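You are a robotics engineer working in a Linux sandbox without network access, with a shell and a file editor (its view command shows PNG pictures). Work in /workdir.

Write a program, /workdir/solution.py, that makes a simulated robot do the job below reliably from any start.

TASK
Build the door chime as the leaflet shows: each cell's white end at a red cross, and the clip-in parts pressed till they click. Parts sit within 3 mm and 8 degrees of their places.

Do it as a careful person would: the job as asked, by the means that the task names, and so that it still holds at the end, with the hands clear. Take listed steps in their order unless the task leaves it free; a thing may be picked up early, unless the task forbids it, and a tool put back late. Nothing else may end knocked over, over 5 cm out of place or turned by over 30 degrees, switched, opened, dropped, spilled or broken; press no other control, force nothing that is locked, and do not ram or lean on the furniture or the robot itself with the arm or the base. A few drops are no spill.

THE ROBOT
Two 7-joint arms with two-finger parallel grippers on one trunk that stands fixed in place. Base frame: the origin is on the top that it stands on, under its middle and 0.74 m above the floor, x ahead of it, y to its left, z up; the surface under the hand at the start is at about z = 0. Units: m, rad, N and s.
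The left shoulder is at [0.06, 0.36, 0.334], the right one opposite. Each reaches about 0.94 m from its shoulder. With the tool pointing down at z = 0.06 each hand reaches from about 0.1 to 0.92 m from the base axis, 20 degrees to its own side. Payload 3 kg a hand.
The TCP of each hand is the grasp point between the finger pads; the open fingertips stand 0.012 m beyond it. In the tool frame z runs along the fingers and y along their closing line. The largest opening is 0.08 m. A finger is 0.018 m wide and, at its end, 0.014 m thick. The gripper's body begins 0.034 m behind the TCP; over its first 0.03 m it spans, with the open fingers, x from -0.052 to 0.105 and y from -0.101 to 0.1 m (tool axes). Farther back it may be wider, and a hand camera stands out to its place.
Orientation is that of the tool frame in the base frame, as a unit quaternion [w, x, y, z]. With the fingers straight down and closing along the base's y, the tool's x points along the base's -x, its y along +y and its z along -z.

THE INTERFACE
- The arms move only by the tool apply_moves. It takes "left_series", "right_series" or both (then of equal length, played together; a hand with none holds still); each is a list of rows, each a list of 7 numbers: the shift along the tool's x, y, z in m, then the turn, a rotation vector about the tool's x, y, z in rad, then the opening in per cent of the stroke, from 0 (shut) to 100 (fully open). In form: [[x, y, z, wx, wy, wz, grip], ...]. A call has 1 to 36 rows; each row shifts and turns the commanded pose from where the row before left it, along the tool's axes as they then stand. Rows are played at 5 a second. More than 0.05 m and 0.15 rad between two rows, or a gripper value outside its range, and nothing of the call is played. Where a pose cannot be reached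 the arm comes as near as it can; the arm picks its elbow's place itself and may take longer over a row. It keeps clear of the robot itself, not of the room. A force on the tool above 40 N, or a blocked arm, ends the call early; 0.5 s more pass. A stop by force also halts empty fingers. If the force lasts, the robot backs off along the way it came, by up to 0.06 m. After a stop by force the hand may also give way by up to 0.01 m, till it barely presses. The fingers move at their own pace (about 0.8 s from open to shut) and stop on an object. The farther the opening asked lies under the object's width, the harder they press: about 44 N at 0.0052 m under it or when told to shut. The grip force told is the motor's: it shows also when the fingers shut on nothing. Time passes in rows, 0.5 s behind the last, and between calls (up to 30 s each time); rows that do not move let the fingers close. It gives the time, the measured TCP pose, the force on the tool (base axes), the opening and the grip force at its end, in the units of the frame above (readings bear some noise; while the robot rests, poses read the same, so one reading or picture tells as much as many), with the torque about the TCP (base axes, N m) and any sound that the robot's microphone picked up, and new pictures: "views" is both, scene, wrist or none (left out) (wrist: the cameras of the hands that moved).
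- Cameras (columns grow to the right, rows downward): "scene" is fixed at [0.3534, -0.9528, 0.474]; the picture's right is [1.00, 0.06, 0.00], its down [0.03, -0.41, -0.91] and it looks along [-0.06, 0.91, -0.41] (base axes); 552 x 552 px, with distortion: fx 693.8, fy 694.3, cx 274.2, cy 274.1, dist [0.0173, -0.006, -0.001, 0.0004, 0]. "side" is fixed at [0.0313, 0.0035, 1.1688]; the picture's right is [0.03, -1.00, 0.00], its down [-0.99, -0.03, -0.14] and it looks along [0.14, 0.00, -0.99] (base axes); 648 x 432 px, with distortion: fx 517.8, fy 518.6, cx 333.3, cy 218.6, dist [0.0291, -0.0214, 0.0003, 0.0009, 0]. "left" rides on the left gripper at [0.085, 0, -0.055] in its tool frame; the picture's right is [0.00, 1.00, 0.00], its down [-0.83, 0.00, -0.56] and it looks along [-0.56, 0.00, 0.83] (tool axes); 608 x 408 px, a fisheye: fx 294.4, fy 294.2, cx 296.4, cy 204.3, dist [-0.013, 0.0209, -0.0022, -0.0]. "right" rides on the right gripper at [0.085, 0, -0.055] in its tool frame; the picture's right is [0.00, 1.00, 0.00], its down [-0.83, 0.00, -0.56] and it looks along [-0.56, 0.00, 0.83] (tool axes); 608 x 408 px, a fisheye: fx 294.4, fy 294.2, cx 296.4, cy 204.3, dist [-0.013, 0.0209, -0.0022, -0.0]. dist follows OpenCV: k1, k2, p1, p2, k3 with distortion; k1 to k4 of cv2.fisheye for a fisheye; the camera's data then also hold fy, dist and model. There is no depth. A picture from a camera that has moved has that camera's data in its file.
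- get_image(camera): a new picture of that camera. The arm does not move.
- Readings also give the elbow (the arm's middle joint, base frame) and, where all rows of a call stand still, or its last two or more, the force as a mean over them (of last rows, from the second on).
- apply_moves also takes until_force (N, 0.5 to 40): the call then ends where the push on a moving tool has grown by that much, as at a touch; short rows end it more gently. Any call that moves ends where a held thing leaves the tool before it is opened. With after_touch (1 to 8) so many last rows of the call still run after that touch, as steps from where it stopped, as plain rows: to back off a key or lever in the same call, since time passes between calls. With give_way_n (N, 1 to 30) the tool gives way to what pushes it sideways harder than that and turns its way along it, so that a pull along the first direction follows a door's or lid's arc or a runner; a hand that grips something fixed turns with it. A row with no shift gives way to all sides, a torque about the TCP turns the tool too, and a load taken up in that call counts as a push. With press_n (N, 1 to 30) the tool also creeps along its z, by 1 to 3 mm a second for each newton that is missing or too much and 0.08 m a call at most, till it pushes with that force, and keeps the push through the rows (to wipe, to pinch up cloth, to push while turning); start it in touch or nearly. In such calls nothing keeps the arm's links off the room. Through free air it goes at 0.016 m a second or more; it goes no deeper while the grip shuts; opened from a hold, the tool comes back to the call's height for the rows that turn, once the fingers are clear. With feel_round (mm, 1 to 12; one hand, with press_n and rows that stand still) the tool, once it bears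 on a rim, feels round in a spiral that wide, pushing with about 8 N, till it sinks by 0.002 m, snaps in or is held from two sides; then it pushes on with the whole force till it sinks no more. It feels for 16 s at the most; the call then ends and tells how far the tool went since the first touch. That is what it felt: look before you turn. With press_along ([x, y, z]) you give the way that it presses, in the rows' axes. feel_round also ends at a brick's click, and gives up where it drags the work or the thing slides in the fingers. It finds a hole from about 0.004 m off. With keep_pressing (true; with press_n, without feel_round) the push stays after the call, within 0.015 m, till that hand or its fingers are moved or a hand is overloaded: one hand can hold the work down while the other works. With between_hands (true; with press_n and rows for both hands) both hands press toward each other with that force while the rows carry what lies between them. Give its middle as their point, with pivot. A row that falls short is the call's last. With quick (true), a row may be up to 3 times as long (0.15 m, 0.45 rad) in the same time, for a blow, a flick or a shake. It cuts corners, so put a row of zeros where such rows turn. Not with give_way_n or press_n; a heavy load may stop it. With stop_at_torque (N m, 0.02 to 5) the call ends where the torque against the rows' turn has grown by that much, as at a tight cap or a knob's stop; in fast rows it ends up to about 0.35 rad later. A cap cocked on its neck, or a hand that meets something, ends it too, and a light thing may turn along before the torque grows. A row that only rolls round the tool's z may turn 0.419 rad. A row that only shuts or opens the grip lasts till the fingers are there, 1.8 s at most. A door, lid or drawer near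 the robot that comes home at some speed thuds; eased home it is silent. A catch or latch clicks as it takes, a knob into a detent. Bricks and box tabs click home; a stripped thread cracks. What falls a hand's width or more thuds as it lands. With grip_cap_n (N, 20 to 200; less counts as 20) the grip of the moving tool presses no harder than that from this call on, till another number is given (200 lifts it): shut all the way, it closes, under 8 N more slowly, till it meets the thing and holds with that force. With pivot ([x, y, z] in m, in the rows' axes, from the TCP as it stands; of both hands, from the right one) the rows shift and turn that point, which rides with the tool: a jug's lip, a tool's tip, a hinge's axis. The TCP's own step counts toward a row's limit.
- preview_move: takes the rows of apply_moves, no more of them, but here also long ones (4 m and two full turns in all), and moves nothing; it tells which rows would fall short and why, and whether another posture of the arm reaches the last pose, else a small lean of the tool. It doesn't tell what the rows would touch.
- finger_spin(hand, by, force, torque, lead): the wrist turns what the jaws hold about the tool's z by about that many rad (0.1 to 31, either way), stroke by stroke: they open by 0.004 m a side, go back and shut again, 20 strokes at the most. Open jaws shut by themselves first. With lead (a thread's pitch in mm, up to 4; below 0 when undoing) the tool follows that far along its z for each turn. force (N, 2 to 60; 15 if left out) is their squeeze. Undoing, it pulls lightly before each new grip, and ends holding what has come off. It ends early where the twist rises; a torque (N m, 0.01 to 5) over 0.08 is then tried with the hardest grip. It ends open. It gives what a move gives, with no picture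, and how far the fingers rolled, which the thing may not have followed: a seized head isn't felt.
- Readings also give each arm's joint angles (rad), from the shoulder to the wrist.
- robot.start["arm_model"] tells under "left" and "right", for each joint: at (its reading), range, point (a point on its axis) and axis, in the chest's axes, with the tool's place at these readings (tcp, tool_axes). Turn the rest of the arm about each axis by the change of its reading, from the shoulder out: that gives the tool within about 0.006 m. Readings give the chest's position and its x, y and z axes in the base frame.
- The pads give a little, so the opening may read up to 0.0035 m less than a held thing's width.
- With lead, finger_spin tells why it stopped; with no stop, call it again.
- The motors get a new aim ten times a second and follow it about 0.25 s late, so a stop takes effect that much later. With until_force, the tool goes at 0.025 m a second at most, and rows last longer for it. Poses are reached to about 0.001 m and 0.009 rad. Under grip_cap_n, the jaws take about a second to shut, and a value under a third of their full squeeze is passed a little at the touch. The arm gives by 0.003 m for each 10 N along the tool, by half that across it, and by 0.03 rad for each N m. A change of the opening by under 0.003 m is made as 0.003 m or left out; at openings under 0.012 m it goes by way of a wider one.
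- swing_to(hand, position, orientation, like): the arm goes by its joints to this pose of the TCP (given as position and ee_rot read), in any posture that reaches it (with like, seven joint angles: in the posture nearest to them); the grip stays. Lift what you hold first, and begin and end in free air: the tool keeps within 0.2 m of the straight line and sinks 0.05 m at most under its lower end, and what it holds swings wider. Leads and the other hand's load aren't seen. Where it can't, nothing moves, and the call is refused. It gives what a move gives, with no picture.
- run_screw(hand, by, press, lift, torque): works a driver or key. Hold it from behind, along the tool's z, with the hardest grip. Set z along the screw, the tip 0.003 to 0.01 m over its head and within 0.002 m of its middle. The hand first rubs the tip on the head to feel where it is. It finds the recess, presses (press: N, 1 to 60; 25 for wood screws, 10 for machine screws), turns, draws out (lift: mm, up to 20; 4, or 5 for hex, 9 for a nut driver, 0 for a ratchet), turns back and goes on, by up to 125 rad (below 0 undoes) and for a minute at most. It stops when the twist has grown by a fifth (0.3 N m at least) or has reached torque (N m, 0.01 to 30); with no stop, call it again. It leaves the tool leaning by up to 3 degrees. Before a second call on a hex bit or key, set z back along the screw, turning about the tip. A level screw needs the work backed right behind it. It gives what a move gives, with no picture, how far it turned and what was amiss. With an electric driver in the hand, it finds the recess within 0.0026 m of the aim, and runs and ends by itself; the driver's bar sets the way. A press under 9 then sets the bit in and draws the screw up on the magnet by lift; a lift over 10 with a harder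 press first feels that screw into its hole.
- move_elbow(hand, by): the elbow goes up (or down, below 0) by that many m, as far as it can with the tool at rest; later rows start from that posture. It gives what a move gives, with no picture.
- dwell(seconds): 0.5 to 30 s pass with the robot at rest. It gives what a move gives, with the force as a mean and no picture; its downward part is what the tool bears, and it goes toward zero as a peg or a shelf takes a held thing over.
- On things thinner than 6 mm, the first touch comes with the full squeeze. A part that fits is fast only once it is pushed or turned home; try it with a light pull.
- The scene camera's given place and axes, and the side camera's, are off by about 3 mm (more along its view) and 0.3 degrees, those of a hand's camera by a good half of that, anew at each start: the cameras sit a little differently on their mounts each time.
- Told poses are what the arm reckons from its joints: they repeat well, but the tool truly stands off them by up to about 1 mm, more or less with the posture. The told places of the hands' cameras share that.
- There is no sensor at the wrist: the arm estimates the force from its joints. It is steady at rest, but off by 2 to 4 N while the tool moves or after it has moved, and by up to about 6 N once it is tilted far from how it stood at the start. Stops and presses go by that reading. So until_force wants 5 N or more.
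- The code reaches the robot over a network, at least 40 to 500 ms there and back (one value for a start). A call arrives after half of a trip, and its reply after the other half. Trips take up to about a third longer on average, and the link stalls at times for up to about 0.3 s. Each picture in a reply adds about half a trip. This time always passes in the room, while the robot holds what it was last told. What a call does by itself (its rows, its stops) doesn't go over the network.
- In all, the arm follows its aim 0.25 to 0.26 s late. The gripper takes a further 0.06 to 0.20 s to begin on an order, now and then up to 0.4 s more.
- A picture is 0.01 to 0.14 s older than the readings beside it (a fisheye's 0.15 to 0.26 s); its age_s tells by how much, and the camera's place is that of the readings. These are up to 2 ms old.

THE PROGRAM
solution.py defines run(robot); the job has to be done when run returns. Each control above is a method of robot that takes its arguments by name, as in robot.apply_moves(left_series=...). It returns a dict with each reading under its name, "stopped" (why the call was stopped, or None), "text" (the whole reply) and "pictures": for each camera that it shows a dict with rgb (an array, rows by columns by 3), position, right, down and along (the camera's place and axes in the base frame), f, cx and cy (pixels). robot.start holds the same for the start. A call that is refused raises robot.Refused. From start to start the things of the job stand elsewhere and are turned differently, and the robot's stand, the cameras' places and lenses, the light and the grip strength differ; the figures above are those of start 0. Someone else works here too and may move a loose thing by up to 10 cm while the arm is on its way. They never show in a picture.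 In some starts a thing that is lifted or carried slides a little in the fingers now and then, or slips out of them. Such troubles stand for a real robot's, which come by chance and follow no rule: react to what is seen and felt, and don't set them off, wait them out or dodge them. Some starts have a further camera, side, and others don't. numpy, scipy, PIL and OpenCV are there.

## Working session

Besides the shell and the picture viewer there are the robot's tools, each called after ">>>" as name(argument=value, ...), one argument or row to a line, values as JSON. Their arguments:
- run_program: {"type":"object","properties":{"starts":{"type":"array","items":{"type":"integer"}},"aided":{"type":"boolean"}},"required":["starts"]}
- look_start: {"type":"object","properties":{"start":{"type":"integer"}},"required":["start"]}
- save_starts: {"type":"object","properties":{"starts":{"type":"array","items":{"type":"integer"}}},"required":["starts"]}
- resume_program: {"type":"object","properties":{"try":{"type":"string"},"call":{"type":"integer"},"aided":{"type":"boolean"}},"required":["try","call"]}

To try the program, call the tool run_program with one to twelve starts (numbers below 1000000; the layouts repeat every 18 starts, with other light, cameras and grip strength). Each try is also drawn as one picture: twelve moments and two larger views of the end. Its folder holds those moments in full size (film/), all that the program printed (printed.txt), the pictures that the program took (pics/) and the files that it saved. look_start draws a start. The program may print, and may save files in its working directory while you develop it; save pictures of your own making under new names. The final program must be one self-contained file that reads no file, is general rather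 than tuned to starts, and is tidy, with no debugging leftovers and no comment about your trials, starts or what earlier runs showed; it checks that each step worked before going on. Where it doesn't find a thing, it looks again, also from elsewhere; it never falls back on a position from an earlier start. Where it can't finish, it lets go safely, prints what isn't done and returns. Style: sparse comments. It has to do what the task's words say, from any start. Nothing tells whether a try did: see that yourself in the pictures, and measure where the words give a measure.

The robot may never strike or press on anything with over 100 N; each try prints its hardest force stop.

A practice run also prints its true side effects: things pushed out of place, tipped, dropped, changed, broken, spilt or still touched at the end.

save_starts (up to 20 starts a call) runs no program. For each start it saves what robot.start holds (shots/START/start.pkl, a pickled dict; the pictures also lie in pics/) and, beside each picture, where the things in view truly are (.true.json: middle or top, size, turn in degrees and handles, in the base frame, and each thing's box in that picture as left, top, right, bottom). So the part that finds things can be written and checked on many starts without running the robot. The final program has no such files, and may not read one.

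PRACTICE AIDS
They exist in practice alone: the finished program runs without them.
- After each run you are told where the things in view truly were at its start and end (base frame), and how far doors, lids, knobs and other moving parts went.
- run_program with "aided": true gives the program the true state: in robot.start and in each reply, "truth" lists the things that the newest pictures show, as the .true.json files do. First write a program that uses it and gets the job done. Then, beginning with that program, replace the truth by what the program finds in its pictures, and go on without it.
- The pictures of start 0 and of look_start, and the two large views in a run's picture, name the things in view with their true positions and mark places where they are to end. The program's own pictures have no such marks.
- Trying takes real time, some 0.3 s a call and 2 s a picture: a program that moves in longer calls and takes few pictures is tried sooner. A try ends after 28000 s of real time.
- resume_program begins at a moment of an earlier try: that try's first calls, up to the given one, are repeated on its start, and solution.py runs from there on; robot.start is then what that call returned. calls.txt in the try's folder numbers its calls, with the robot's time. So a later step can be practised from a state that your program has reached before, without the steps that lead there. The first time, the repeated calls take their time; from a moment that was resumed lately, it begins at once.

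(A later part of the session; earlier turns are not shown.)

```bash
cd /workdir && grep -v '\[v0\|\[v1\|FAKE grasp\|width\|at part\|stop:' /tmp/fk/dbg/log.txt | cut -c1-170 | sed -n 22,200p; tail -2 /tmp/fk/dbg/log.txt
```

```text
 194.0 PRINT no way for the right arm; trying again
 211.5 inspect coil <coil (1 0 0) 0.993 0.375 0.468 False>
 211.5 move coil right (248.8 -403.7 12.5 mm) (1 0 0) -> (450.0 -540.0 0.0 mm) (0 0 1) False
 218.9 locate [0.0 -0.2 -0.0 mm | 0.1 -0.1 -0.2 deg] 0.99
 230.6 hold [-0.7 -0.0 0.8 mm | 0.0 -0.9 0.0 deg] 0.876
 233.7 put [0.0 0.0 -0.0 mm | 0.0 0.0 0.0 deg]
 235.9 move coil right (450.0 -540.0 16.2 mm) (0 0 1) -> (245.0 47.0 6.5 mm) (0 0 1) True
 239.2 locate [-0.3 -0.6 0.8 mm | -0.1 -0.0 0.1 deg] 1
 266.5 hold [-0.0 -0.0 -0.2 mm | 0.0 0.3 0.0 deg] 0.972
 266.5 plate [-0.0 0.0 -0.0 mm | -0.0 -0.0 -0.0 deg] 0.992
 270.8 push 15 [0.0 -0.0 3.2 mm | -0.0 -0.0 0.0 deg] False
 271.8 push 24 [0.0 -0.0 3.2 mm | -0.0 -0.0 0.0 deg] False
 271.8       FAKE snap coil [-0.7 0.0 2.2 mm | -0.0 0.3 0.0 deg]
 273.0 push 33 [0.0 -0.0 0.7 mm | 0.0 -0.0 0.0 deg] True
 275.6 plate [0.0 0.0 0.0 mm | -0.0 -0.1 0.0 deg] 0.99
 275.6 sits [0.0 -0.0 0.3 mm | 0.1 -0.0 0.0 deg] 0.958
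 295.1 inspect terminal block <terminal block (1 0 0) 1 0.414 0.0484 False>
 295.1 move terminal block right (147.7 -245.1 7.7 mm) (1 0 0) -> (480.5 -414.5 7.0 mm) (1 0 0) False
 314.4 locate [1.1 1.3 0.3 mm | 0.1 -0.1 -0.3 deg] 1
 334.9 hold [0.3 0.0 0.1 mm | -0.1 -0.1 -0.0 deg] 1
 337.9 put [0.0 -0.0 0.0 mm | -0.0 0.0 0.0 deg]
 340.1 move terminal block right (490.0 -420.0 7.0 mm) (1 0 0) -> (490.0 -420.0 -0.0 mm) (0 0 1) False
 343.5 locate [0.1 -2.0 0.5 mm | 0.0 -0.0 0.1 deg] 1
 361.8 hold [-0.2 0.0 0.4 mm | 0.0 -0.0 -0.0 deg] 1
 361.8       FAKE touch table
 364.9 put [0.0 0.0 0.5 mm | 0.0 -0.0 0.0 deg]
 367.1 move terminal block right (490.0 -420.0 11.0 mm) (0 0 1) -> (245.0 1.0 6.5 mm) (0 0 1) True
 374.0 locate [0.3 -0.8 0.9 mm | -0.0 -0.0 -0.0 deg] 1
 383.1 hold [0.3 0.0 -0.7 mm | -0.0 0.4 0.0 deg] 1
 383.1 plate [-0.0 -0.0 0.0 mm | 0.0 -0.0 -0.0 deg] 0.984
 383.1       FAKE snap terminal block [-1.2 0.0 2.2 mm | 0.0 0.4 0.0 deg]
 387.4 push 15 [-0.0 0.0 1.1 mm | -0.0 0.0 -0.0 deg] True
 390.0 plate [-0.0 0.0 0.0 mm | 0.0 -0.0 -0.0 deg] 0.988
 390.0 sits [0.0 0.0 0.4 mm | -0.0 0.5 0.1 deg] 0.867
 392.8 inspect cell <cell (0 0 1) 0.934 0.384 0.528 False>
 392.8 move cell right (371.6 -197.1 15.8 mm) (0 0 1) -> (266.0 -63.0 6.5 mm) (0 0 1) True
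 395.1 locate [0.9 0.1 1.6 mm | -0.0 0.0 0.6 deg] 1
 402.4 hold [-0.4 -0.1 -1.8 mm | 0.1 -2.9 0.0 deg] 1
 402.4 plate [-0.0 0.0 -0.1 mm | 0.0 -0.0 -0.0 deg] 0.958
 406.7 push 15 [0.0 -0.0 3.6 mm | 0.0 -0.0 0.0 deg] False
 406.7       FAKE snap cell [-0.1 -0.1 2.3 mm | -0.1 -2.9 0.0 deg]
 407.9 push 24 [0.0 0.0 1.1 mm | -0.0 0.0 -0.0 deg] True
 410.5 plate [-0.0 -0.0 0.0 mm | 0.0 -0.0 0.0 deg] 0.982
 410.5 sits [0.0 0.0 1.5 mm | -0.2 3.6 0.1 deg] 0.991
 414.9 inspect cell <cell (0 0 1) 1 0.382 1 False>
 414.9 move cell right (371.8 -283.0 16.1 mm) (0 0 1) -> (223.9 -63.0 6.5 mm) (0 0 1) True
 416.8 locate [0.6 0.0 1.2 mm | 0.0 0.0 0.2 deg] 1
 427.1 hold [-0.2 -0.0 -1.1 mm | 0.1 -1.3 -0.0 deg] 0.894
 427.1 plate [0.1 0.0 -0.0 mm | 0.0 0.0 0.0 deg] 0.938
 431.4 push 15 [0.0 -0.0 3.2 mm | 0.0 -0.0 -0.0 deg] False
 431.4       FAKE snap cell [0.3 0.1 2.1 mm | 0.1 1.3 0.0 deg]
 432.6 push 24 [-0.0 -0.0 0.8 mm | 0.0 0.0 -0.0 deg] True
 435.2 plate [0.0 -0.0 -0.0 mm | 0.0 0.0 -0.0 deg] 0.959
 435.2 sits [-0.0 -0.0 1.4 mm | 0.3 -4.3 0.1 deg] 0.981
 448.2 inspect strap <strap (0 0 1) 0.981 0.41 0.602 False>
 448.2 move strap right (234.3 -233.0 6.8 mm) (0 0 1) -> (245.1 -63.0 33.4 mm) (0 0 1) True
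 453.0 locate [-0.1 -0.6 0.2 mm | -0.0 0.1 -0.1 deg] 1
 467.4 hold [0.2 0.0 -0.1 mm | 0.0 0.5 -0.0 deg] 1
 467.4 plate [-0.1 -0.0 0.1 mm | 0.0 -0.0 -0.0 deg] 0.978
 467.4       FAKE snap strap [-1.2 0.0 2.5 mm | -0.0 0.5 0.0 deg]
 472.0 push 15 [0.0 -0.0 1.5 mm | 0.0 -0.0 -0.0 deg] True
 474.6 plate [0.0 -0.0 0.0 mm | 0.0 -0.0 -0.0 deg] 0.97
 474.6 sits [0.0 -0.0 0.2 mm | -0.0 0.3 -0.0 deg] 1
 477.4 inspect long resonator <long resonator (0 1 0) 1 0.432 0.11 False>
 477.4 move long resonator right (430.6 43.0 10.7 mm) (0 1 0) -> (504.7 -428.5 10.1 mm) (0 1 0) False
 487.6 locate [-0.4 0.2 0.3 mm | 0.0 0.0 -0.0 deg] 1
 496.5 hold [-0.0 0.0 0.0 mm | 0.0 0.3 -0.1 deg] 0.994
 496.5       FAKE touch table
 499.6 put [0.0 -0.0 0.5 mm | -0.0 0.0 -0.0 deg]
 501.8 move long resonator right (490.0 -420.0 10.1 mm) (0 1 0) -> (507.0 -420.0 42.0 mm) (1 0 0) False
 507.0 locate [-0.5 -0.9 0.4 mm | -0.1 0.0 -0.0 deg] 1
 522.7 hold [0.0 0.0 -0.6 mm | 0.0 -0.7 -0.0 deg] 1
 522.7       FAKE touch table
 525.9 put [0.0 0.0 1.0 mm | -0.0 -0.0 0.0 deg]
 528.1 move long resonator right (490.0 -420.0 42.0 mm) (1 0 0) -> (490.0 -420.0 0.0 mm) (0 0 1) False
 541.4 locate [-1.7 -0.4 0.3 mm | -0.0 -0.1 0.0 deg] 0.929
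 560.0 hold [-0.2 0.0 -0.6 mm | 0.0 0.1 -0.0 deg] 0.958
 560.0       FAKE touch table
 563.3 put [-0.0 0.0 1.5 mm | -0.0 -0.0 0.0 deg]
 565.5 move long resonator right (490.0 -420.0 17.0 mm) (0 0 1) -> (167.9 20.0 6.6 mm) (0 0 1) True
 568.1 locate [0.0 -1.3 0.9 mm | -0.1 -0.0 0.0 deg] 1
 577.1 hold [0.4 -0.0 -0.9 mm | 0.1 0.0 -0.0 deg] 0.892
 577.1 plate [0.0 0.0 0.0 mm | -0.1 -0.0 0.0 deg] 0.956
 581.3 push 15 [-0.0 0.0 3.6 mm | -0.0 0.0 -0.0 deg] False
 581.3       FAKE released in seat long resonator perched
 581.3       FAKE COLLISION long resonator (171.9 20.3 35.0 mm)
 583.9 plate [0.0 0.0 -0.0 mm | -0.0 -0.0 -0.0 deg] 0.965
 587.8       FAKE touch long resonator
 590.6 push 15 [-0.0 -0.0 2.7 mm | -0.0 0.0 -0.0 deg] False
 590.6       FAKE touch long resonator
 591.6 push 24 [-0.0 -0.0 2.4 mm | -0.0 0.0 -0.0 deg] False
 591.6       FAKE pressed long resonator
 591.6       FAKE touch long resonator
 592.8 push 33 [0.0 -0.0 0.0 mm | -0.0 0.0 0.0 deg] True
 594.8 plate [0.1 -0.0 -0.1 mm | -0.0 -0.0 0.0 deg] 0.984
 594.8 sits [0.0 -0.0 0.8 mm | 0.1 0.5 -0.1 deg] 1
 597.5 inspect short resonator <short resonator (0 1 0) 1 0.418 0.117 False>
 597.5 move short resonator right (114.0 237.4 10.7 mm) (0 1 0) -> (498.5 -434.7 10.1 mm) (0 1 0) False
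 601.5 locate [-0.5 0.1 -0.1 mm | -0.0 0.0 0.1 deg] 1
 611.6 hold [0.2 0.0 0.6 mm | 0.0 -0.1 -0.0 deg] 0.876
 614.7 put [-0.0 -0.0 0.0 mm | -0.0 0.0 0.0 deg]
 616.9 move short resonator right (490.0 -420.0 10.1 mm) (0 1 0) -> (490.0 -420.0 0.0 mm) (0 0 1) False
 632.7 locate [-0.7 1.2 0.3 mm | -0.1 -0.0 -0.0 deg] 1
 646.1 hold [0.6 0.2 -0.8 mm | 0.0 -0.6 -0.0 deg] 0.975
 646.1       FAKE touch table
 649.3 put [-0.0 0.0 1.4 mm | 0.0 -0.0 -0.0 deg]
 651.5 move short resonator right (490.0 -420.0 17.0 mm) (0 0 1) -> (322.1 20.1 6.5 mm) (0 0 1) True
 665.0 locate [0.5 -0.1 0.7 mm | -0.0 -0.0 0.0 deg] 1
 674.1 hold [0.3 0.0 -0.6 mm | 0.0 0.1 -0.0 deg] 0.936
 674.1 plate [-0.1 -0.1 0.1 mm | 0.0 -0.0 -0.0 deg] 0.976
 678.4 push 15 [-0.0 -0.0 3.6 mm | 0.0 0.0 0.0 deg] False
 678.4       FAKE snap short resonator [-0.0 -0.9 2.4 mm | -0.1 -0.0 -0.0 deg]
 679.6 push 24 [0.0 -0.0 1.1 mm | 0.0 0.0 0.0 deg] True
 682.2 plate [-0.0 0.0 -0.0 mm | 0.1 0.1 0.0 deg] 0.974
 682.2 sits [-0.0 0.0 0.4 mm | -0.0 0.0 0.0 deg] 0.962
 685.0 inspect bar mount <bar mount (1 0 0) 1 0.385 0.175 False>
 685.0 move bar mount right (293.0 220.9 9.0 mm) (1 0 0) -> (500.0 -425.7 8.0 mm) (1 0 0) False
 704.2 locate [-1.1 -0.2 0.4 mm | 0.0 0.0 0.1 deg] 1
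 713.7 hold [0.8 0.1 -0.3 mm | -0.0 -0.2 -0.0 deg] 0.925
 713.7       FAKE touch table
 716.9 put [-0.0 0.0 1.0 mm | -0.0 -0.0 0.0 deg]
 719.1 move bar mount right (490.0 -420.0 8.0 mm) (1 0 0) -> (490.0 -420.0 0.0 mm) (0 0 1) False
 734.7 locate [0.0 -0.1 0.9 mm | 0.0 0.0 0.2 deg] 1
 753.3 hold [-0.2 0.2 0.0 mm | -0.0 -0.5 0.0 deg] 0.976
 753.3       FAKE touch table
 756.4 put [0.0 0.0 1.5 mm | -0.0 0.0 -0.0 deg]
 758.6 move bar mount right (490.0 -420.0 11.5 mm) (0 0 1) -> (195.0 -35.3 6.5 mm) (0 0 1) True
 765.8 locate [0.5 -0.3 1.1 mm | 0.0 -0.0 -0.0 deg] 1
 779.8 hold [0.9 0.0 -0.9 mm | -0.0 0.0 0.0 deg] 1
 779.8 plate [-0.1 0.1 0.0 mm | 0.0 -0.1 -0.0 deg] 0.963
 779.8       FAKE snap bar mount [-1.7 0.0 2.4 mm | 0.0 0.0 0.0 deg]
 784.3 push 15 [-0.0 0.0 1.5 mm | -0.0 -0.0 0.0 deg] True
 786.9 plate [-0.0 -0.0 -0.0 mm | 0.0 -0.1 -0.0 deg] 0.963
 786.9 sits [0.0 0.0 0.5 mm | -0.1 1.3 0.2 deg] 0.846
 799.6 inspect bar mount <bar mount (1 0 0) 1 0.388 0.16 False>
 799.6 move bar mount left (380.3 185.4 9.0 mm) (1 0 0) -> (460.0 545.8 8.0 mm) (1 0 0) False
 802.3 locate [0.3 0.1 0.8 mm | 0.0 0.0 0.5 deg] 1
 810.1 hold [-0.1 -0.1 -0.0 mm | -0.0 0.4 0.0 deg] 1
 810.1       FAKE touch table
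 813.2 put [0.0 -0.0 0.5 mm | -0.0 -0.0 -0.0 deg]
 815.4 move bar mount left (450.0 540.0 8.0 mm) (1 0 0) -> (450.0 540.0 0.0 mm) (0 0 1) False
 826.7 locate [-1.5 -1.4 0.9 mm | 0.0 0.0 0.1 deg] 1
 844.0 hold [-0.1 -0.2 0.1 mm | 0.0 -0.2 0.0 deg] 1
 844.0       FAKE touch table
 847.1 put [0.0 -0.0 1.5 mm | -0.0 -0.0 -0.0 deg]
 849.3 move bar mount left (450.0 540.0 11.5 mm) (0 0 1) -> (194.9 75.2 6.6 mm) (0 0 1) True
 852.9 locate [-0.6 1.2 1.2 mm | 0.0 0.0 0.3 deg] 1
 871.0 hold [0.6 -0.2 -1.0 mm | 0.0 -0.4 -0.0 deg] 0.958
 871.0 plate [0.2 -0.0 -0.1 mm | -0.0 0.0 0.0 deg] 0.956
 871.0       FAKE snap bar mount [1.8 0.2 2.2 mm | 0.0 0.4 0.0 deg]
 875.5 push 15 [-0.0 0.0 1.5 mm | -0.0 0.0 0.0 deg] True
 878.1 plate [-0.0 -0.0 -0.0 mm | -0.0 0.0 -0.0 deg] 0.94
 878.1 sits [-0.0 -0.0 0.8 mm | 0.2 -1.6 -0.0 deg] 0.981
 886.9 inspect bar mount <bar mount (1 0 0) 1 0.361 0.16 False>
 886.9 move bar mount left (232.8 410.9 8.7 mm) (1 0 0) -> (461.5 540.0 8.0 mm) (1 0 0) False
 905.3 locate [0.2 -0.5 0.8 mm | -0.0 0.0 0.4 deg] 1
 923.4 hold [0.1 -0.1 -0.1 mm | -0.0 -0.3 0.0 deg] 0.944
 923.4       FAKE touch table
 926.6 put [0.0 0.0 0.5 mm | -0.0 0.0 -0.0 deg]
 928.8 move bar mount left (450.0 540.0 8.0 mm) (1 0 0) -> (450.0 540.0 0.0 mm) (0 0 1) False
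 934.4 locate [-3.2 -0.1 0.9 mm | -0.0 0.0 0.1 deg] 1
 950.6 hold [-0.0 -0.2 0.1 mm | 0.0 -0.0 0.0 deg] 1
 950.6       FAKE touch table
 953.6 put [-0.0 -0.0 1.5 mm | 0.0 -0.0 0.0 deg]
 955.8 move bar mount left (450.0 540.0 11.5 mm) (0 0 1) -> (295.1 -26.9 6.4 mm) (0 0 1) True
 959.6 locate [0.6 0.9 1.0 mm | 0.0 -0.0 0.1 deg] 1
 968.5 hold [0.7 0.0 -0.9 mm | 0.0 0.1 -0.0 deg] 1
 968.5 plate [-0.2 -0.0 0.0 mm | 0.0 -0.0 -0.0 deg] 0.957
 968.5       FAKE snap bar mount [-1.8 0.1 2.3 mm | -0.0 0.1 0.0 deg]
 973.0 push 15 [0.0 0.0 1.5 mm | 0.0 -0.0 0.0 deg] True
 975.6 plate [-0.0 0.0 -0.0 mm | 0.0 -0.0 0.0 deg] 0.959
 975.6 sits [0.0 0.0 1.9 mm | 0.1 4.1 0.0 deg] 0.964
 995.0 inspect bar mount <bar mount (1 0 0) 1 0.391 0.232 False>
 995.0 move bar mount left (206.7 310.0 8.4 mm) (1 0 0) -> (461.5 540.0 8.0 mm) (1 0 0) False
1018.6 locate [1.8 0.0 0.8 mm | -0.0 0.0 0.3 deg] 1
1036.9 hold [-0.2 0.0 0.2 mm | 0.0 -0.3 -0.0 deg] 0.906
1039.9 put [0.0 0.0 -0.0 mm | 0.0 -0.0 -0.0 deg]
1042.1 move bar mount left (450.0 540.0 8.0 mm) (1 0 0) -> (450.0 540.0 0.0 mm) (0 0 1) False
1053.0 locate [-3.4 -0.0 1.0 mm | -0.0 0.0 -0.0 deg] 1
1188.7 plate [-0.0 0.1 0.0 mm | 0.0 -0.0 -0.0 deg] 0.98
1188.7 PRINT The door chime is built.
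```

```bash
cd /workdir && cat > /tmp/dbg.py <<'E'
import sys; sys.path.insert(0,'/workdir')
import fake,os,numpy as np
from truth import things
s=int(sys.argv[1]); T=things(s); fake.things=lambda s:T
os.makedirs('/tmp/fk/dbg',exist_ok=True); os.chdir('/tmp/fk/dbg'); S=fake.load(); r=fake.Fake(S,s,'-',s)
old=S.Arm.travel
def tr(self,room,goal,rise=0.):
    try: return old(self,room,goal,rise)
    except S.Trouble:
        hand,load=self.boxes(); hover=S.shifted(goal,rise*S.EZ)
        print('FAIL',self.side,self.angles,self.pose[:3,3],goal,rise)
        poses=S.line(self.pose,hover,0.045,0.14,ease=True); print(room.tool_gaps(poses,load)*1e3,room.tool_gaps(np.array([self.pose, hover]), load))
        whole=np.concatenate([poses,S.line(hover,goal)]); path,n=S.trace(room,self.angles[None],whole,hand); print(n,len(whole),self.chain.slack(path),room.arm_gaps(path[0],hand)*1e3,path[0][:,3])
        sys.exit()
S.Arm.travel=tr
S.run(r)
E
python /tmp/dbg.py 0 2>&1 | tail -30
```

```text
FAIL right [ 1.72  0.28 -2.13 -2.85 -2.63  3.64 -0.89] [ 0.25 -0.4   0.14] [[ 1.    0.    0.    0.25]
 [ 0.   -1.    0.   -0.4 ]
 [ 0.    0.   -1.    0.09]
 [ 0.    0.    0.    1.  ]] 0.0
[40. 40.] [0.04 0.04]
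[1] 3 [[0.14 0.2  0.2 ]] [ 2.27 13.42 13.23] [-2.84 -2.84 -2.84]
```

```bash
cd /workdir && python - <<'E'
p='src/f_move.py'; s=open(p).read()
s=s.replace("def trace(room, starts, poses, hand):","def trace(room, starts, poses, hand, jump=0.3):")
s=s.replace("prepend=starts[:, None])).max(2) < 0.3)","prepend=starts[:, None])).max(2) < jump)")
s=s.replace("path, counts = trace(room, angles, poses, hand)","path, counts = trace(room, angles, poses, hand, 0.15)")
s=s.replace("""        for bulge in (0 * EZ, 0.04 * EZ, 0.1 * EZ + 0.04 * outward, 0.05 * EZ + 0.12 * outward):
            for extra_roll in (0, 2 * np.pi, -2 * np.pi):
                poses = line(self.pose, hover, 0.045, 0.14, extra_roll, bulge, ease=True)
""","""        for step, up, out in ((0.045, 0, 0), (0.02, 0, 0), (0.045, 0.04, 0), (0.045, 0.1, 0.04), (0.045, 0.05, 0.12)):
            for extra_roll in (0, 2 * np.pi, -2 * np.pi):
                poses = line(self.pose, hover, step, 3.1 * step, extra_roll, up * EZ + out * outward, ease=True)
""")
open(p,'w').write(s)
E
cat > exp/sub.py <<'E'


def run(robot):
    here = os.getcwd(); key = round(robot.start['left_position'][0], 4)
    PICKS = {KEYS}
    chosen = PICKS[min(PICKS, key=lambda k: abs(k - key))]
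    builder = Builder(robot)
    try:
        builder.survey()
        note('mounts', *[step_between(CAMERA, arm.mount) for arm in builder.arms], builder.plate[:3, 3], len(builder.clutter), [k.name for k in builder.missing()])
        for i in chosen:
            try:
                builder.install(*STEPS[i])
            except Trouble as trouble:
                print('gave up', i, trouble)
                builder.free_hands()
        note('end')
        for lean in (0, 1):
            builder.look(builder.plate[:3, 3], ((0.2, 0),) if lean else ((0.22, 25),))
    except Trouble as trouble:
        print('stopped', trouble)
    builder.withdraw()
E
cat > mksub.py <<'E'
import sys,pickle,json,subprocess
picks=eval(sys.argv[1]); keys={round(float(pickle.load(open(f'shots/{s}/start.pkl','rb'))['left_position'][0]),4):v for s,v in picks.items()}
open('/tmp/sub.py','w').write(open('exp/sub.py').read().replace('{KEYS}',repr(keys)))
subprocess.run(['./build.sh','exp/log.py','/tmp/sub.py']); print(keys)
E
python mksub.py "{0:[2,3,4,5],1:[6,8,9,12],2:[7,10,11,13],4:[0,1,2]}"; export OMP_NUM_THREADS=1; (python -u fake.py 1 & python -u fake.py 2 & wait) 2>&1 | tail
```

```text
1977 solution.py
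{0.5057: [2, 3, 4, 5], 0.4119: [6, 8, 9, 12], 0.6292: [7, 10, 11, 13], 0.5933: [0, 1, 2]}
Stopped, as the back plate or the leaflet is not to be seen. Not fitted: coil, coil, terminal block, cell, cell, strap, long resonator, short resonator, bar mount, bar mount, bar mount, bar mount, long tone bar, short tone bar.
RESULT 2 - 0 seated 0 clock 115 real 45 {'[v': 24}
Stopped, as the back plate or the leaflet is not to be seen. Not fitted: coil, coil, terminal block, cell, cell, strap, long resonator, short resonator, bar mount, bar mount, bar mount, bar mount, long tone bar, short tone bar.
RESULT 1 - 0 seated 0 clock 117 real 48 {'[v': 24}
```

```bash
cd /workdir && cat > /tmp/dbg2.py <<'E'
import sys; sys.path.insert(0,'/workdir')
from dev import *
import glob
for s in (1,2):
    V=[loadv(f) for f in sorted(glob.glob(f'/tmp/fk/{s}-0/v*.pkl'))[:8]]
    print(find_plate(V),find_leaflet(V))
save('/workdir/v/a.png',cv2.resize(grid([v.image for v in V],4),None,fx=.6,fy=.6))
E
python /tmp/dbg2.py
```

```text
[[ 0.    1.    0.    0.35]
 [-1.    0.   -0.    0.22]
 [-0.   -0.    1.    0.01]
 [ 0.    0.    0.    1.  ]] None
[[-0.    1.   -0.    0.3 ]
 [-1.   -0.    0.   -0.13]
 [ 0.    0.    1.    0.01]
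 [ 0.    0.    0.    1.  ]] None
```

View /workdir/v/a.png

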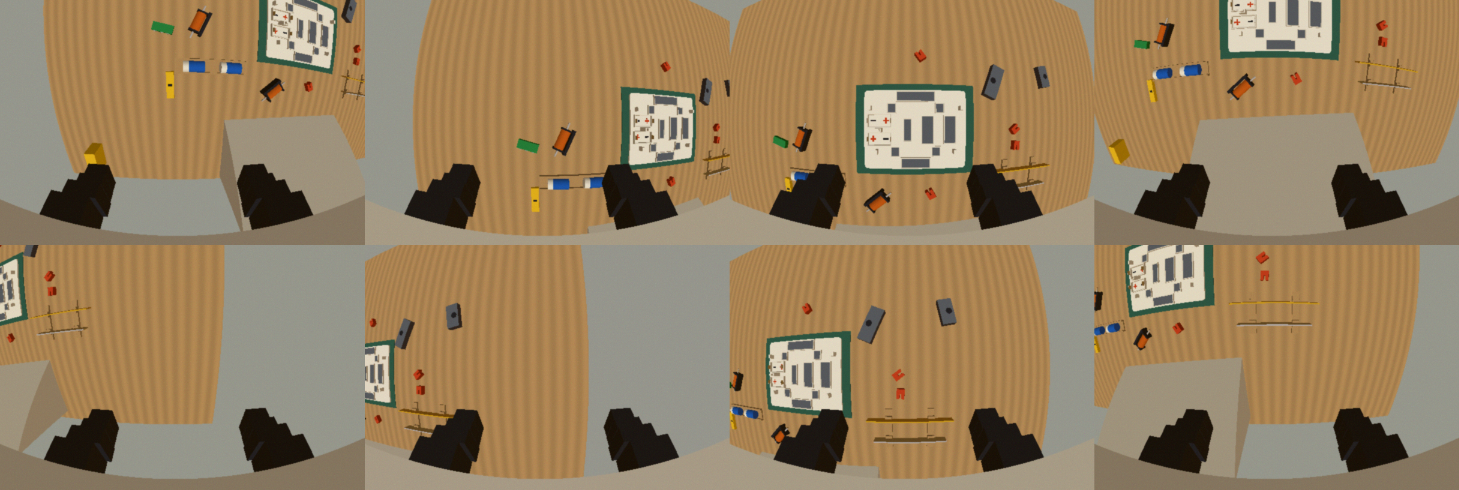

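```bash
cd /workdir && python - <<'E'
p='fake.py'; s=open(p).read()
s=s.replace("depth[sl][m]=enter[m]; im[sl][m]=col[f]","if po is r.leaflet: col[:]=(190,185,175)\n                depth[sl][m]=enter[m]; im[sl][m]=col[f]")
open(p,'w').write(s)
E
cat > fk.sh <<'E'
#!/bin/bash
# fk.sh OUT "args1" "args2" ... : runs the stand-in, two at a time
out=$1; shift; cd /workdir; printf '%s\n' "$@" | xargs -P ${J:-2} -I{} sh -c 'python -u fake.py {} 2>&1 | sed "s/^/[{}] /"' > $out
E
chmod +x fk.sh; nohup nice ./fk.sh /tmp/fk1.txt $(seq 1 17) >/dev/null 2>&1 &
sleep 1
```

```text
(no output)
```

>>> run_program(
  starts=[0,1,2,4],
  aided=true,
)

```text
start 0: the program ran to its end; ended at 1008 s after 424 calls; force stops 1, the hardest at 40 N; side effects: none; picture: runs/012_start0/film.png
truly, at the start (base frame, m): long tone bar middle [0.35, 0.305, 0.019], turned -90.0 degrees; short tone bar middle [0.4, 0.305, 0.019], turned -90.0 degrees; chime cell middle [0.372, -0.197, 0.017], turned 180.0 degrees; chime cell middle [0.372, -0.283, 0.017], turned 180.0 degrees; bar mount middle [0.381, 0.185, 0.008], turned 45.0 degrees; bar mount middle [0.293, 0.22, 0.008], turned -30.0 degrees; bar mount middle [0.207, 0.31, 0.008], turned -2.0 degrees; bar mount middle [0.232, 0.41, 0.008], turned 13.0 degrees; long resonator middle [0.43, 0.043, 0.01], turned -103.0 degrees; short resonator middle [0.113, 0.238, 0.01], turned -137.0 degrees; striker coil middle [0.44, -0.204, 0.012], turned 7.0 degrees; striker coil middle [0.249, -0.404, 0.012], turned 33.0 degrees; terminal block middle [0.148, -0.245, 0.007], turned -36.0 degrees; cell strap middle [0.235, -0.233, 0.006], turned 124.0 degrees; door chime leaflet middle [0.591, 0.02, 0.133], turned -92.0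 degrees
truly, at the end (base frame, m): long tone bar middle [0.35, 0.305, 0.019], turned -90.0 degrees; short tone bar middle [0.4, 0.305, 0.019], turned -90.0 degrees; chime cell middle [0.55, 0.397, 0.029], turned -179.0 degrees; chime cell middle [0.37, -0.283, 0.017], turned 180.0 degrees; bar mount middle [0.381, 0.185, 0.008], turned 45.0 degrees; bar mount middle [0.293, 0.22, 0.008], turned -30.0 degrees; bar mount middle [0.207, 0.31, 0.008], turned -2.0 degrees; bar mount middle [0.232, 0.41, 0.008], turned 13.0 degrees; long resonator middle [0.43, 0.043, 0.01], turned -103.0 degrees; short resonator middle [0.113, 0.238, 0.01], turned -137.0 degrees; striker coil middle [0.491, -0.42, 0.012], turned 0.0 degrees; striker coil middle [0.249, -0.404, 0.012], turned 33.0 degrees; terminal block middle [0.504, 0.348, 0.034], turned 31.0 degrees; cell strap middle [0.455, -0.538, 0.006], turned 120.0 degrees
the cell is not home; trying again
no way for the right arm; trying again
the cell is not where it was; trying again
no way to take the cell where it lies; trying again
no way to take the cell where it lies; trying again
no way to take the cell where it lies; trying again
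no way to take the cell where it lies; trying again
no way to take the cell where it lies; trying again
the cell is not where it was; trying again
gave up 3 the cell is not where it was
the fingers did not get the cell; trying again
the cell is not where it was; trying again
the cell is not where it was; trying again
the cell is not where it was; trying again
the cell is not where it was; trying again
the cell is not where it was; trying again
the cell is not where it was; trying again
the cell is not where it was; trying again
the cell is not where it was; trying again
gave up 4 the cell is not where it was
the strap is not where it was; trying again
no way for the left arm; trying again
the right arm stopped: stopped in row 4 (right hand): the held thing left the tool; the commanded pose is now the measured one; trying again
no way for the right arm; trying again
the back plate is not where it was; trying again
the back plate is not where it was; trying again
no way for the right arm; trying again
no way for the left arm; trying again
the strap met something on its way down; trying again
gave up 5 the strap met something on its way down

start 1: the program ran to its end; ended at 526 s after 184 calls; force stops 0; side effects: none; picture: runs/012_start1/film.png
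truly, at the start (base frame, m): long tone bar middle [0.45, 0.505, 0.019], turned -90.0 degrees; short tone bar middle [0.5, 0.505, 0.019], turned -90.0 degrees; chime cell middle [0.472, 0.003, 0.017], turned 180.0 degrees; chime cell middle [0.472, -0.083, 0.017], turned 180.0 degrees; bar mount middle [0.617, 0.47, 0.008], turned 116.0 degrees; bar mount middle [0.418, 0.39, 0.008], turned 108.0 degrees; bar mount middle [0.526, 0.345, 0.008], turned 12.0 degrees; bar mount middle [0.268, 0.639, 0.008], turned -66.0 degrees; long resonator middle [0.272, 0.53, 0.01], turned -141.0 degrees; short resonator middle [0.388, 0.467, 0.01], turned -111.0 degrees; striker coil middle [0.407, -0.128, 0.012], turned -13.0 degrees; striker coil middle [0.351, 0.005, 0.012], turned -35.0 degrees; terminal block middle [0.21, -0.228, 0.007], turned -37.0 degrees; cell strap middle [0.555, -0.081, 0.006], turned -86.0 degrees; door chime leaflet middle [0.679, 0.173, 0.133], turned -89.0 degrees; chime back plate middle [0.345, 0.22, 0.022], turned -90.0 degrees
truly, at the end (base frame, m): long tone bar middle [0.294, 0.216, 0.031], turned 90.0 degrees; short tone bar middle [0.5, 0.505, 0.019], turned -90.0 degrees; chime cell middle [0.472, 0.003, 0.017], turned 180.0 degrees; chime cell middle [0.472, -0.083, 0.017], turned 180.0 degrees; bar mount middle [0.617, 0.47, 0.008], turned 116.0 degrees; bar mount middle [0.293, 0.272, 0.019], turned -90.0 degrees; bar mount middle [0.294, 0.162, 0.019], turned -90.0 degrees; bar mount middle [0.268, 0.639, 0.008], turned -66.0 degrees; long resonator middle [0.267, 0.217, 0.024], turned -90.0 degrees; short resonator middle [0.388, 0.467, 0.01], turned -111.0 degrees; striker coil middle [0.407, -0.128, 0.012], turned -13.0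 degrees; striker coil middle [0.351, 0.005, 0.012], turned -35.0 degrees; terminal block middle [0.21, -0.228, 0.007], turned -37.0 degrees; cell strap middle [0.555, -0.081, 0.006], turned -86.0 degrees

start 2: the program ran to its end; ended at 849 s after 336 calls; force stops 0; side effects: none; picture: runs/012_start2/film.png
truly, at the start (base frame, m): long tone bar middle [0.4, 0.155, 0.019], turned -90.0 degrees; short tone bar middle [0.45, 0.155, 0.019], turned -90.0 degrees; chime cell middle [0.422, -0.347, 0.017], turned 180.0 degrees; chime cell middle [0.422, -0.433, 0.017], turned 180.0 degrees; bar mount middle [0.119, -0.118, 0.008], turned 34.0 degrees; bar mount middle [0.451, -0.093, 0.008], turned 30.0 degrees; bar mount middle [0.338, 0.134, 0.008], turned 177.0 degrees; bar mount middle [0.295, 0.129, 0.008], turned -52.0 degrees; long resonator middle [0.177, 0.066, 0.01], turned -23.0 degrees; short resonator middle [0.146, 0.243, 0.01], turned -169.0 degrees; striker coil middle [0.471, -0.222, 0.012], turned 41.0 degrees; striker coil middle [0.319, -0.421, 0.012], turned -114.0 degrees; terminal block middle [0.333, -0.503, 0.007], turned -16.0 degrees; cell strap middle [0.467, -0.487, 0.006], turned -89.0 degrees; door chime leaflet middle [0.646, -0.132, 0.133], turned -87.0 degrees
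truly, at the end (base frame, m): long tone bar middle [0.4, 0.155, 0.019], turned -90.0 degrees; short tone bar middle [0.345, -0.128, 0.031], turned 90.0 degrees; chime cell middle [0.422, -0.347, 0.017], turned 180.0 degrees; chime cell middle [0.422, -0.433, 0.017], turned 180.0 degrees; bar mount middle [0.491, 0.384, 0.008], turned 30.0 degrees; bar mount middle [0.345, -0.082, 0.019], turned -90.0 degrees; bar mount middle [0.345, -0.176, 0.019], turned -91.0 degrees; bar mount middle [0.229, 0.198, 0.012], turned 60.0 degrees; long resonator middle [0.177, 0.066, 0.01], turned -23.0 degrees; short resonator middle [0.371, -0.129, 0.024], turned -90.0 degrees; striker coil middle [0.471, -0.222, 0.012], turned 41.0 degrees; striker coil middle [0.319, -0.421, 0.012], turned -114.0 degrees; terminal block middle [0.333, -0.503, 0.007], turned -16.0 degrees; cell strap middle [0.467, -0.487, 0.006], turned -89.0 degrees
no way for the right arm; trying again
the bar mount met something on its way down; trying again
the bar mount met something on its way down; trying again
the bar mount met something on its way down; trying again
the bar mount met something on its way down; trying again
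the bar mount met something on its way down; trying again

start 4: the program ran to its end; ended at 381 s after 134 calls; force stops 0; side effects: none; picture: runs/012_start4/film.png
truly, at the start (base frame, m): long tone bar middle [0.45, 0.305, 0.019], turned -90.0 degrees; short tone bar middle [0.5, 0.305, 0.019], turned -90.0 degrees; chime cell middle [0.472, -0.197, 0.017], turned 180.0 degrees; chime cell middle [0.472, -0.283, 0.017], turned 180.0 degrees; bar mount middle [0.221, 0.345, 0.008], turned -92.0 degrees; bar mount middle [0.57, 0.258, 0.008], turned -90.0 degrees; bar mount middle [0.51, 0.084, 0.008], turned 43.0 degrees; bar mount middle [0.278, 0.19, 0.008], turned -163.0 degrees; long resonator middle [0.358, 0.392, 0.01], turned 165.0 degrees; short resonator middle [0.601, 0.323, 0.01], turned 104.0 degrees; striker coil middle [0.333, -0.215, 0.012], turned -62.0 degrees; striker coil middle [0.215, -0.37, 0.012], turned 2.0 degrees; terminal block middle [0.355, -0.413, 0.007], turned 111.0 degrees; cell strap middle [0.529, -0.159, 0.006], turned -168.0 degrees; door chime leaflet middle [0.68, -0.039, 0.133], turned -88.0 degrees; chime back plate middle [0.345, 0.02, 0.022], turned -90.0 degrees
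truly, at the end (base frame, m): long tone bar middle [0.45, 0.305, 0.019], turned -90.0 degrees; short tone bar middle [0.5, 0.305, 0.019], turned -90.0 degrees; chime cell middle [0.472, -0.197, 0.017], turned 180.0 degrees; chime cell middle [0.472, -0.283, 0.017], turned 180.0 degrees; bar mount middle [0.221, 0.345, 0.008], turned -92.0 degrees; bar mount middle [0.57, 0.258, 0.008], turned -90.0 degrees; bar mount middle [0.51, 0.084, 0.008], turned 43.0 degrees; bar mount middle [0.278, 0.19, 0.008], turned -163.0 degrees; long resonator middle [0.358, 0.392, 0.01], turned 165.0 degrees; short resonator middle [0.601, 0.323, 0.01], turned 104.0 degrees; striker coil middle [0.344, 0.1, 0.024], turned -90.0 degrees; striker coil middle [0.343, 0.048, 0.024], turned -90.0 degrees; terminal block middle [0.343, 0.002, 0.018], turned -91.0 degrees; cell strap middle [0.529, -0.159, 0.006], turned -168.0 degrees
```

```bash
cd /workdir; cat /tmp/fk1.txt | cut -c1-200; sed -n 15,135p runs/012_start0/log.txt | cut -c1-220
```

```text
[1] The door chime is built.
[1] RESULT 1 - 0 seated 14 clock 1025 real 192 {'[v': 112}
[2] no way for the right arm; trying again
[2] The door chime is built.
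[2] RESULT 2 - 0 seated 14 clock 1258 real 222 {'[v': 113}
[3] no short resonator is to be seen; trying again
[3] no short resonator is to be seen; trying again
[3] no short resonator is to be seen; trying again
[3] no short resonator is to be seen; trying again
[3] no short resonator is to be seen; trying again
[3] no short resonator is to be seen; trying again
[3] no short resonator is to be seen; trying again
[3] no short resonator is to be seen; trying again
[3] no short resonator is to be seen; trying again
[3] Stopped, as no short resonator is to be seen. Not fitted: short resonator, bar mount, bar mount, bar mount, bar mount, long tone bar, short tone bar.
[3] RESULT 3 - 0 seated 7 clock 1424 real 268 {'[v': 243}
[4] The door chime is built.
[4] RESULT 4 - 0 seated 14 clock 1012 real 248 {'[v': 112}
[5] no way for the left arm; trying again
[5] the bar mount is not home; trying again
[5] The door chime is built.
[5] RESULT 5 - 0 seated 14 clock 1140 real 187 {'[v': 123}
[6] no way for the right arm; trying again
[6] no way for the right arm; trying again
[6] no way for the left arm; trying again
[6] the bar mount is not home; trying again
[6] The door chime is built.
[6] RESULT 6 - 0 seated 14 clock 1189 real 185 {'JOINT LIMIT': 5, '[v': 127}
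[8] no camera can be brought there; trying again
[8] no camera can be brought there; trying again
[8] no camera can be brought there; trying again
[8] no camera can be brought there; trying again
[8] no camera can be brought there; trying again
[8] no camera can be brought there; trying again
[8] no camera can be brought there; trying again
[8] no camera can be brought there; trying again
[8] no camera can be brought there; trying again
[8] Stopped, as no camera can be brought there. Not fitted: coil, terminal block, cell, cell, strap, long resonator, short resonator, bar mount, bar mount, bar mount, bar mount, long tone bar, short t
[8] RESULT 8 - 0 seated 1 clock 210 real 55 {'[v': 22}
[7] The door chime is built.
[7] RESULT 7 - 0 seated 14 clock 946 real 143 {'[v': 100}
[9] no way for the left arm; trying again
[9] The door chime is built.
[9] RESULT 9 - 0 seated 14 clock 1026 real 167 {'JOINT LIMIT': 3, '[v': 107}
[10] The door chime is built.
[10] RESULT 10 - 0 seated 14 clock 1109 real 169 {'COLLISION': 1, '[v': 112}
[11] the terminal block met something on its way down; trying again
[11] no way for the right arm; trying again
[11] The door chime is built.
[11] RESULT 11 - 0 seated 14 clock 1166 real 161 {'[v': 117}
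[12] no way for the right arm; trying again
[12] no way for the left arm; trying again
[12] no way for the left arm; trying again
[12] no way for the left arm; trying again
[12] The door chime is built.
[12] RESULT 12 - 0 seated 14 clock 1050 real 185 {'[v': 120}
[13] the cell has slid too far in the fingers; trying again
[13] the bar mount does not go into its place; trying again
[13] the bar mount does not go into its place; trying again
[13] no way for the left arm; trying again
[13] no way for the left arm; trying again
[13] no way for the right arm; trying again
[13] The door chime is built.
[13] RESULT 13 - 0 seated 14 clock 1363 real 257 {'COLLISION': 2, '[v': 167}
[14] The door chime is built.
[14] RESULT 14 - 0 seated 14 clock 980 real 164 {'[v': 106}
[15] no way for the left arm; trying again
[15] The door chime is built.
[15] RESULT 15 - 0 seated 14 clock 1021 real 155 {'JOINT LIMIT': 2, '[v': 113}
[16] no way for the left arm; trying again
[16] no way for the left arm; trying again
[16] the long resonator is not where it was; trying again
[16] The door chime is built.
[16] RESULT 16 - 0 seated 14 clock 1213 real 181 {'[v': 123}
[17] no way for the left arm; trying again
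[17] no way for the right arm; trying again
[17] no way for the left arm; trying again
[17] The door chime is built.
[17] RESULT 17 - 0 seated 14 clock 1098 real 179 {'[v': 118}
  76.8 mounts [-2.2 0.1 1.5 mm | 0.0 0.2 0.2 deg] [1.3 0.4 -0.1 mm | 0.0 -0.1 -0.1 deg] (244.3 19.5 6.8 mm) 12 []
 127.3   [v014] left real 421 cpu 52
 127.3 inspect terminal block <terminal block (1 0 0) 1 0.298 0.0239 False>
 136.6   [v015] left real 447 cpu 53
 136.6 inspect terminal block <terminal block (1 0 0) 0.782 0.211 0.0598 False>
 136.6 move terminal block right (148.2 -246.6 6.0 mm) (1 0 0) -> (480.5 -414.5 7.0 mm) (1 0 0) False
 155.5   [v016] right real 498 cpu 55
 155.5 locate [-0.2 1.2 1.6 mm | -0.0 -0.0 0.9 deg] 0.989
 158.7 at part (0.3 -0.3 0.1 mm)
 161.3 width -0.0009
 172.2   [v017] right real 558 cpu 56
 172.2 hold [0.3 0.1 -1.9 mm | 0.0 -0.1 0.1 deg] 0.927
 175.7    stop: stopped in row 12 (right hand): the force on the tool changed by as much as was asked; the commanded pose now lies on the row's line, as far along as the tool got | heard: None | F [0.3, -0.4, 3.2] z 15.7
 175.7 put [0.6 0.1 0.6 mm | 0.0 0.2 -0.1 deg]
 177.4 move terminal block right (490.6 -419.9 7.0 mm) (1 0 0) -> (490.0 -420.0 0.0 mm) (0 0 1) False
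 192.6   [v018] right real 618 cpu 56
 192.6 locate [-1.3 -1.1 1.1 mm | -0.1 -0.2 0.3 deg] 1
 195.6 at part (0.0 0.1 0.1 mm)
 197.3 width -0.0009
 200.5   [v019] right real 644 cpu 56
 200.5 hold [-2.3 -0.0 0.8 mm | 0.2 -2.4 -0.2 deg] 0.97
 203.5 put [-0.0 -0.6 0.0 mm | 0.1 -0.2 0.3 deg]
 205.1 move terminal block right (490.1 -420.6 11.0 mm) (0 0 1) -> (244.3 0.5 6.9 mm) (0 0 1) True
 208.4   [v020] right real 668 cpu 57
 208.4 locate [0.0 -0.0 0.6 mm | -0.0 0.0 0.6 deg] 0.988
 211.4 at part (-0.0 -0.1 -0.1 mm)
 213.1 width -0.001
 217.6   [v021] right real 699 cpu 57
 217.6 hold [1.6 0.2 -2.2 mm | 0.0 2.8 -0.0 deg] 1
 217.6 plate [0.1 0.5 1.0 mm | 0.1 0.0 0.0 deg] 0.894
 222.4    stop: stopped in row 16 (right hand): the force on the tool changed by as much as was asked; the commanded pose now lies on the row's line, as far along as the tool got | heard: None | F [-1.9, -0.7, 3.0] z 31.
 222.4 push 15 [-0.5 0.2 5.6 mm | 0.2 0.0 0.3 deg] False
 223.6   [v022] right real 722 cpu 57
 223.6 hold [0.5 0.0 -0.5 mm | 0.0 1.0 0.0 deg] 1
 223.6 plate [0.0 0.3 -0.1 mm | 0.0 -0.1 0.0 deg] 0.795
 227.6    stop: stopped in row 10 (right hand): the force on the tool changed by as much as was asked; the commanded pose now lies on the row's line, as far along as the tool got | heard: None | F [-1.8, -1.9, 1.0] z 32.
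 227.6 push 15 [0.1 0.6 6.8 mm | 0.1 -0.4 0.0 deg] False
 228.8   [v023] right real 743 cpu 59
 228.8 hold [0.0 0.0 0.0 mm | 0.0 -0.0 -0.0 deg] 1
 228.8 plate [-0.1 -0.3 -0.0 mm | 0.0 -0.1 0.0 deg] 0.818
 232.9    stop: stopped in row 11 (right hand): the force on the tool changed by as much as was asked; the commanded pose now lies on the row's line, as far along as the tool got | heard: None | F [-1.6, -0.7, 4.3] z 28.
 232.9 push 15 [1.0 0.5 3.1 mm | 0.1 0.2 0.0 deg] False
 235.2    stop: stopped in row 9 (right hand): the force on the tool changed by as much as was asked; the commanded pose now lies on the row's line, as far along as the tool got | heard: snap | F [-1.7, -0.3, 0.4] z 27.2
 235.2 push 24 [-1.0 -0.2 1.7 mm | 0.1 -1.0 0.0 deg] True
 237.3   [v024] right real 774 cpu 60
 237.3 plate [-1.8 -0.8 -0.2 mm | -0.0 -0.1 -0.1 deg] 0.908
 237.3 sits [0.0 0.0 0.1 mm | 1.1 -0.9 -0.8 deg] 0.549
 240.3   [v025] right real 783 cpu 61
 240.3 inspect cell <cell (0 0 1) 0.928 0.135 1 False>
 240.3 move cell right (370.6 -196.8 17.0 mm) (0 0 1) -> (263.7 -63.8 7.5 mm) (0 0 1) True
 243.0   [v026] right real 792 cpu 62
 243.0 locate [-0.2 0.6 -0.1 mm | -0.0 -0.0 0.1 deg] 0.93
 246.0 at part (-0.4 -0.1 0.3 mm)
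 247.8 width -0.0025
 249.8   [v027] right real 810 cpu 62
 249.8 hold [0.1 0.4 -0.4 mm | -0.0 -2.3 0.1 deg] 0.879
 249.8 plate [-0.3 -0.0 0.1 mm | 0.1 -0.1 0.0 deg] 0.894
 255.1    stop: stopped in row 19 (right hand): the force on the tool changed by as much as was asked; the commanded pose now lies on the row's line, as far along as the tool got | heard: None | F [-1.1, -1.1, 0.6] z 39.
 255.1 push 15 [0.5 0.2 -0.1 mm | 0.1 -0.1 -0.1 deg] False
 257.2    stop: stopped in row 7 (right hand): the force on the tool changed by as much as was asked; the commanded pose now lies on the row's line, as far along as the tool got | heard: None | F [-0.9, -0.5, 0.0] z 39.1
 257.2 push 24 [-0.4 0.2 -0.4 mm | -0.0 -0.1 -0.1 deg] False
 259.9    stop: stopped in row 9 (right hand): the force on the tool changed by as much as was asked; the commanded pose now lies on the row's line, as far along as the tool got | heard: None | F [-1.4, -1.7, 0.5] z 39.2
 259.9 push 33 [0.6 0.3 -0.3 mm | -0.1 0.4 -0.2 deg] False
 261.8   [v028] right real 850 cpu 63
 261.8 plate [-0.2 0.2 -0.2 mm | 0.0 -0.1 0.0 deg] 0.883
 264.1   [v029] right real 858 cpu 64
 268.0    stop: stopped in row 15 (right hand): the force on the tool changed by as much as was asked; the commanded pose now lies on the row's line, as far along as the tool got | heard: None | F [-1.3, -2.1, 1.4] z 45.
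 268.0 push 15 [1.0 0.5 -0.4 mm | -0.0 0.2 0.1 deg] False
 270.1    stop: stopped in row 7 (right hand): the force on the tool changed by as much as was asked; the commanded pose now lies on the row's line, as far along as the tool got | heard: None | F [-0.4, -1.3, 1.3] z 45.5
 270.1 push 24 [-0.4 -0.4 -0.1 mm | 0.0 0.0 0.1 deg] False
 272.5    stop: stopped in row 9 (right hand): the force on the tool changed by as much as was asked; the commanded pose now lies on the row's line, as far along as the tool got | heard: None | F [-3.7, -5.8, 16.8] z 45.
 272.5 push 33 [0.2 -0.3 -0.5 mm | 0.0 0.0 0.1 deg] False
 274.2   [v030] right real 889 cpu 64
 274.2 plate [0.1 0.1 0.5 mm | 0.0 -0.0 0.0 deg] 0.894
 274.2 sits [0.0 0.0 -0.3 mm | 0.7 9.3 0.2 deg] 0.748
 274.2 PRINT the cell is not home; trying again
 277.5   [v031] right real 900 cpu 65
 280.0   [v032] right real 907 cpu 65
 280.0 inspect cell <cell (0 0 1) 0.789 0.174 0.181 True>
 283.5   [v033] right real 917 cpu 66
 283.5 inspect cell <cell (0 0 1) 0.76 0.205 0.25 True>
 283.5 move cell right (263.2 -63.9 20.5 mm) (0 0 1) -> (490.0 -420.0 -0.1 mm) (0 0 1) False
 297.3     ! travel raised no way for the right arm
 297.3 PRINT no way for the right arm; trying again
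 312.2   [v034] right real 991 cpu 69
 312.2 move cell right (263.2 -63.9 20.5 mm) (0 0 1) -> (490.0 -420.0 -0.1 mm) (0 0 1) False
 322.8   [v035] right real 1029 cpu 75
 322.8 locate [3.2 3.1 4.1 mm | 5.2 3.3 -0.6 deg] 0.676
 322.8 PRINT the cell is not where it was; trying again
 331.4   [v036] right real 1057 cpu 75
 351.7   [v037] right real 1120 cpu 78
 351.7 inspect cell <cell (0 0 1) 0.826 0.155 1 False>
 351.7     ! toward raised no hand gets to the place of the cell
 351.7     ! toward raised no hand gets to the place of the cell
 367.2   [v038] right real 1183 cpu 79
 367.2 inspect coil <coil (1 0 0) 0.859 0.142 0.551 False>
 379.4   [v039] right real 1234 cpu 80
 379.4 locate [0.4 -0.7 0.6 mm | -0.0 0.0 0.1 deg] 0.795
 382.4 at part (0.1 0.6 0.9 mm)
 384.1 width -0.0008
 385.9   [v040] right real 1273 cpu 80
 385.9 hold [-0.7 0.2 0.5 mm | -0.1 -2.5 0.1 deg] 0.793
 389.1 put [0.6 -0.0 0.5 mm | 0.2 -0.3 -0.1 deg]
 390.8     ! toward raised no hand gets to the place of the cell
 390.8     ! toward raised no hand gets to the place of the cell
 390.8 PRINT no way to take the cell where it lies; trying again
 392.9     ! toward raised no hand gets to the place of the cell
 392.9     ! toward raised no hand gets to the place of the cell
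 392.9 PRINT no way to take the cell where it lies; trying again
 393.9     ! toward raised no hand gets to the place of the cell
 393.9     ! toward raised no hand gets to the place of the cell
 393.9 PRINT no way to take the cell where it lies; trying again
 394.8     ! toward raised no hand gets to the place of the cell
 394.8     ! toward raised no hand gets to the place of the cell
 394.8 PRINT no way to take the cell where it lies; trying again
 395.7     ! toward raised no hand gets to the place of the cell
 395.7     ! toward raised no hand gets to the place of the cell
 395.7 PRINT no way to take the cell where it lies; trying again
 399.1   [v041] right real 1329 cpu 80
 399.1 inspect cell <cell (0 0 1) 0.72 0.139 0.0992 True>
 402.7   [v042] right real 1345 cpu 82
```

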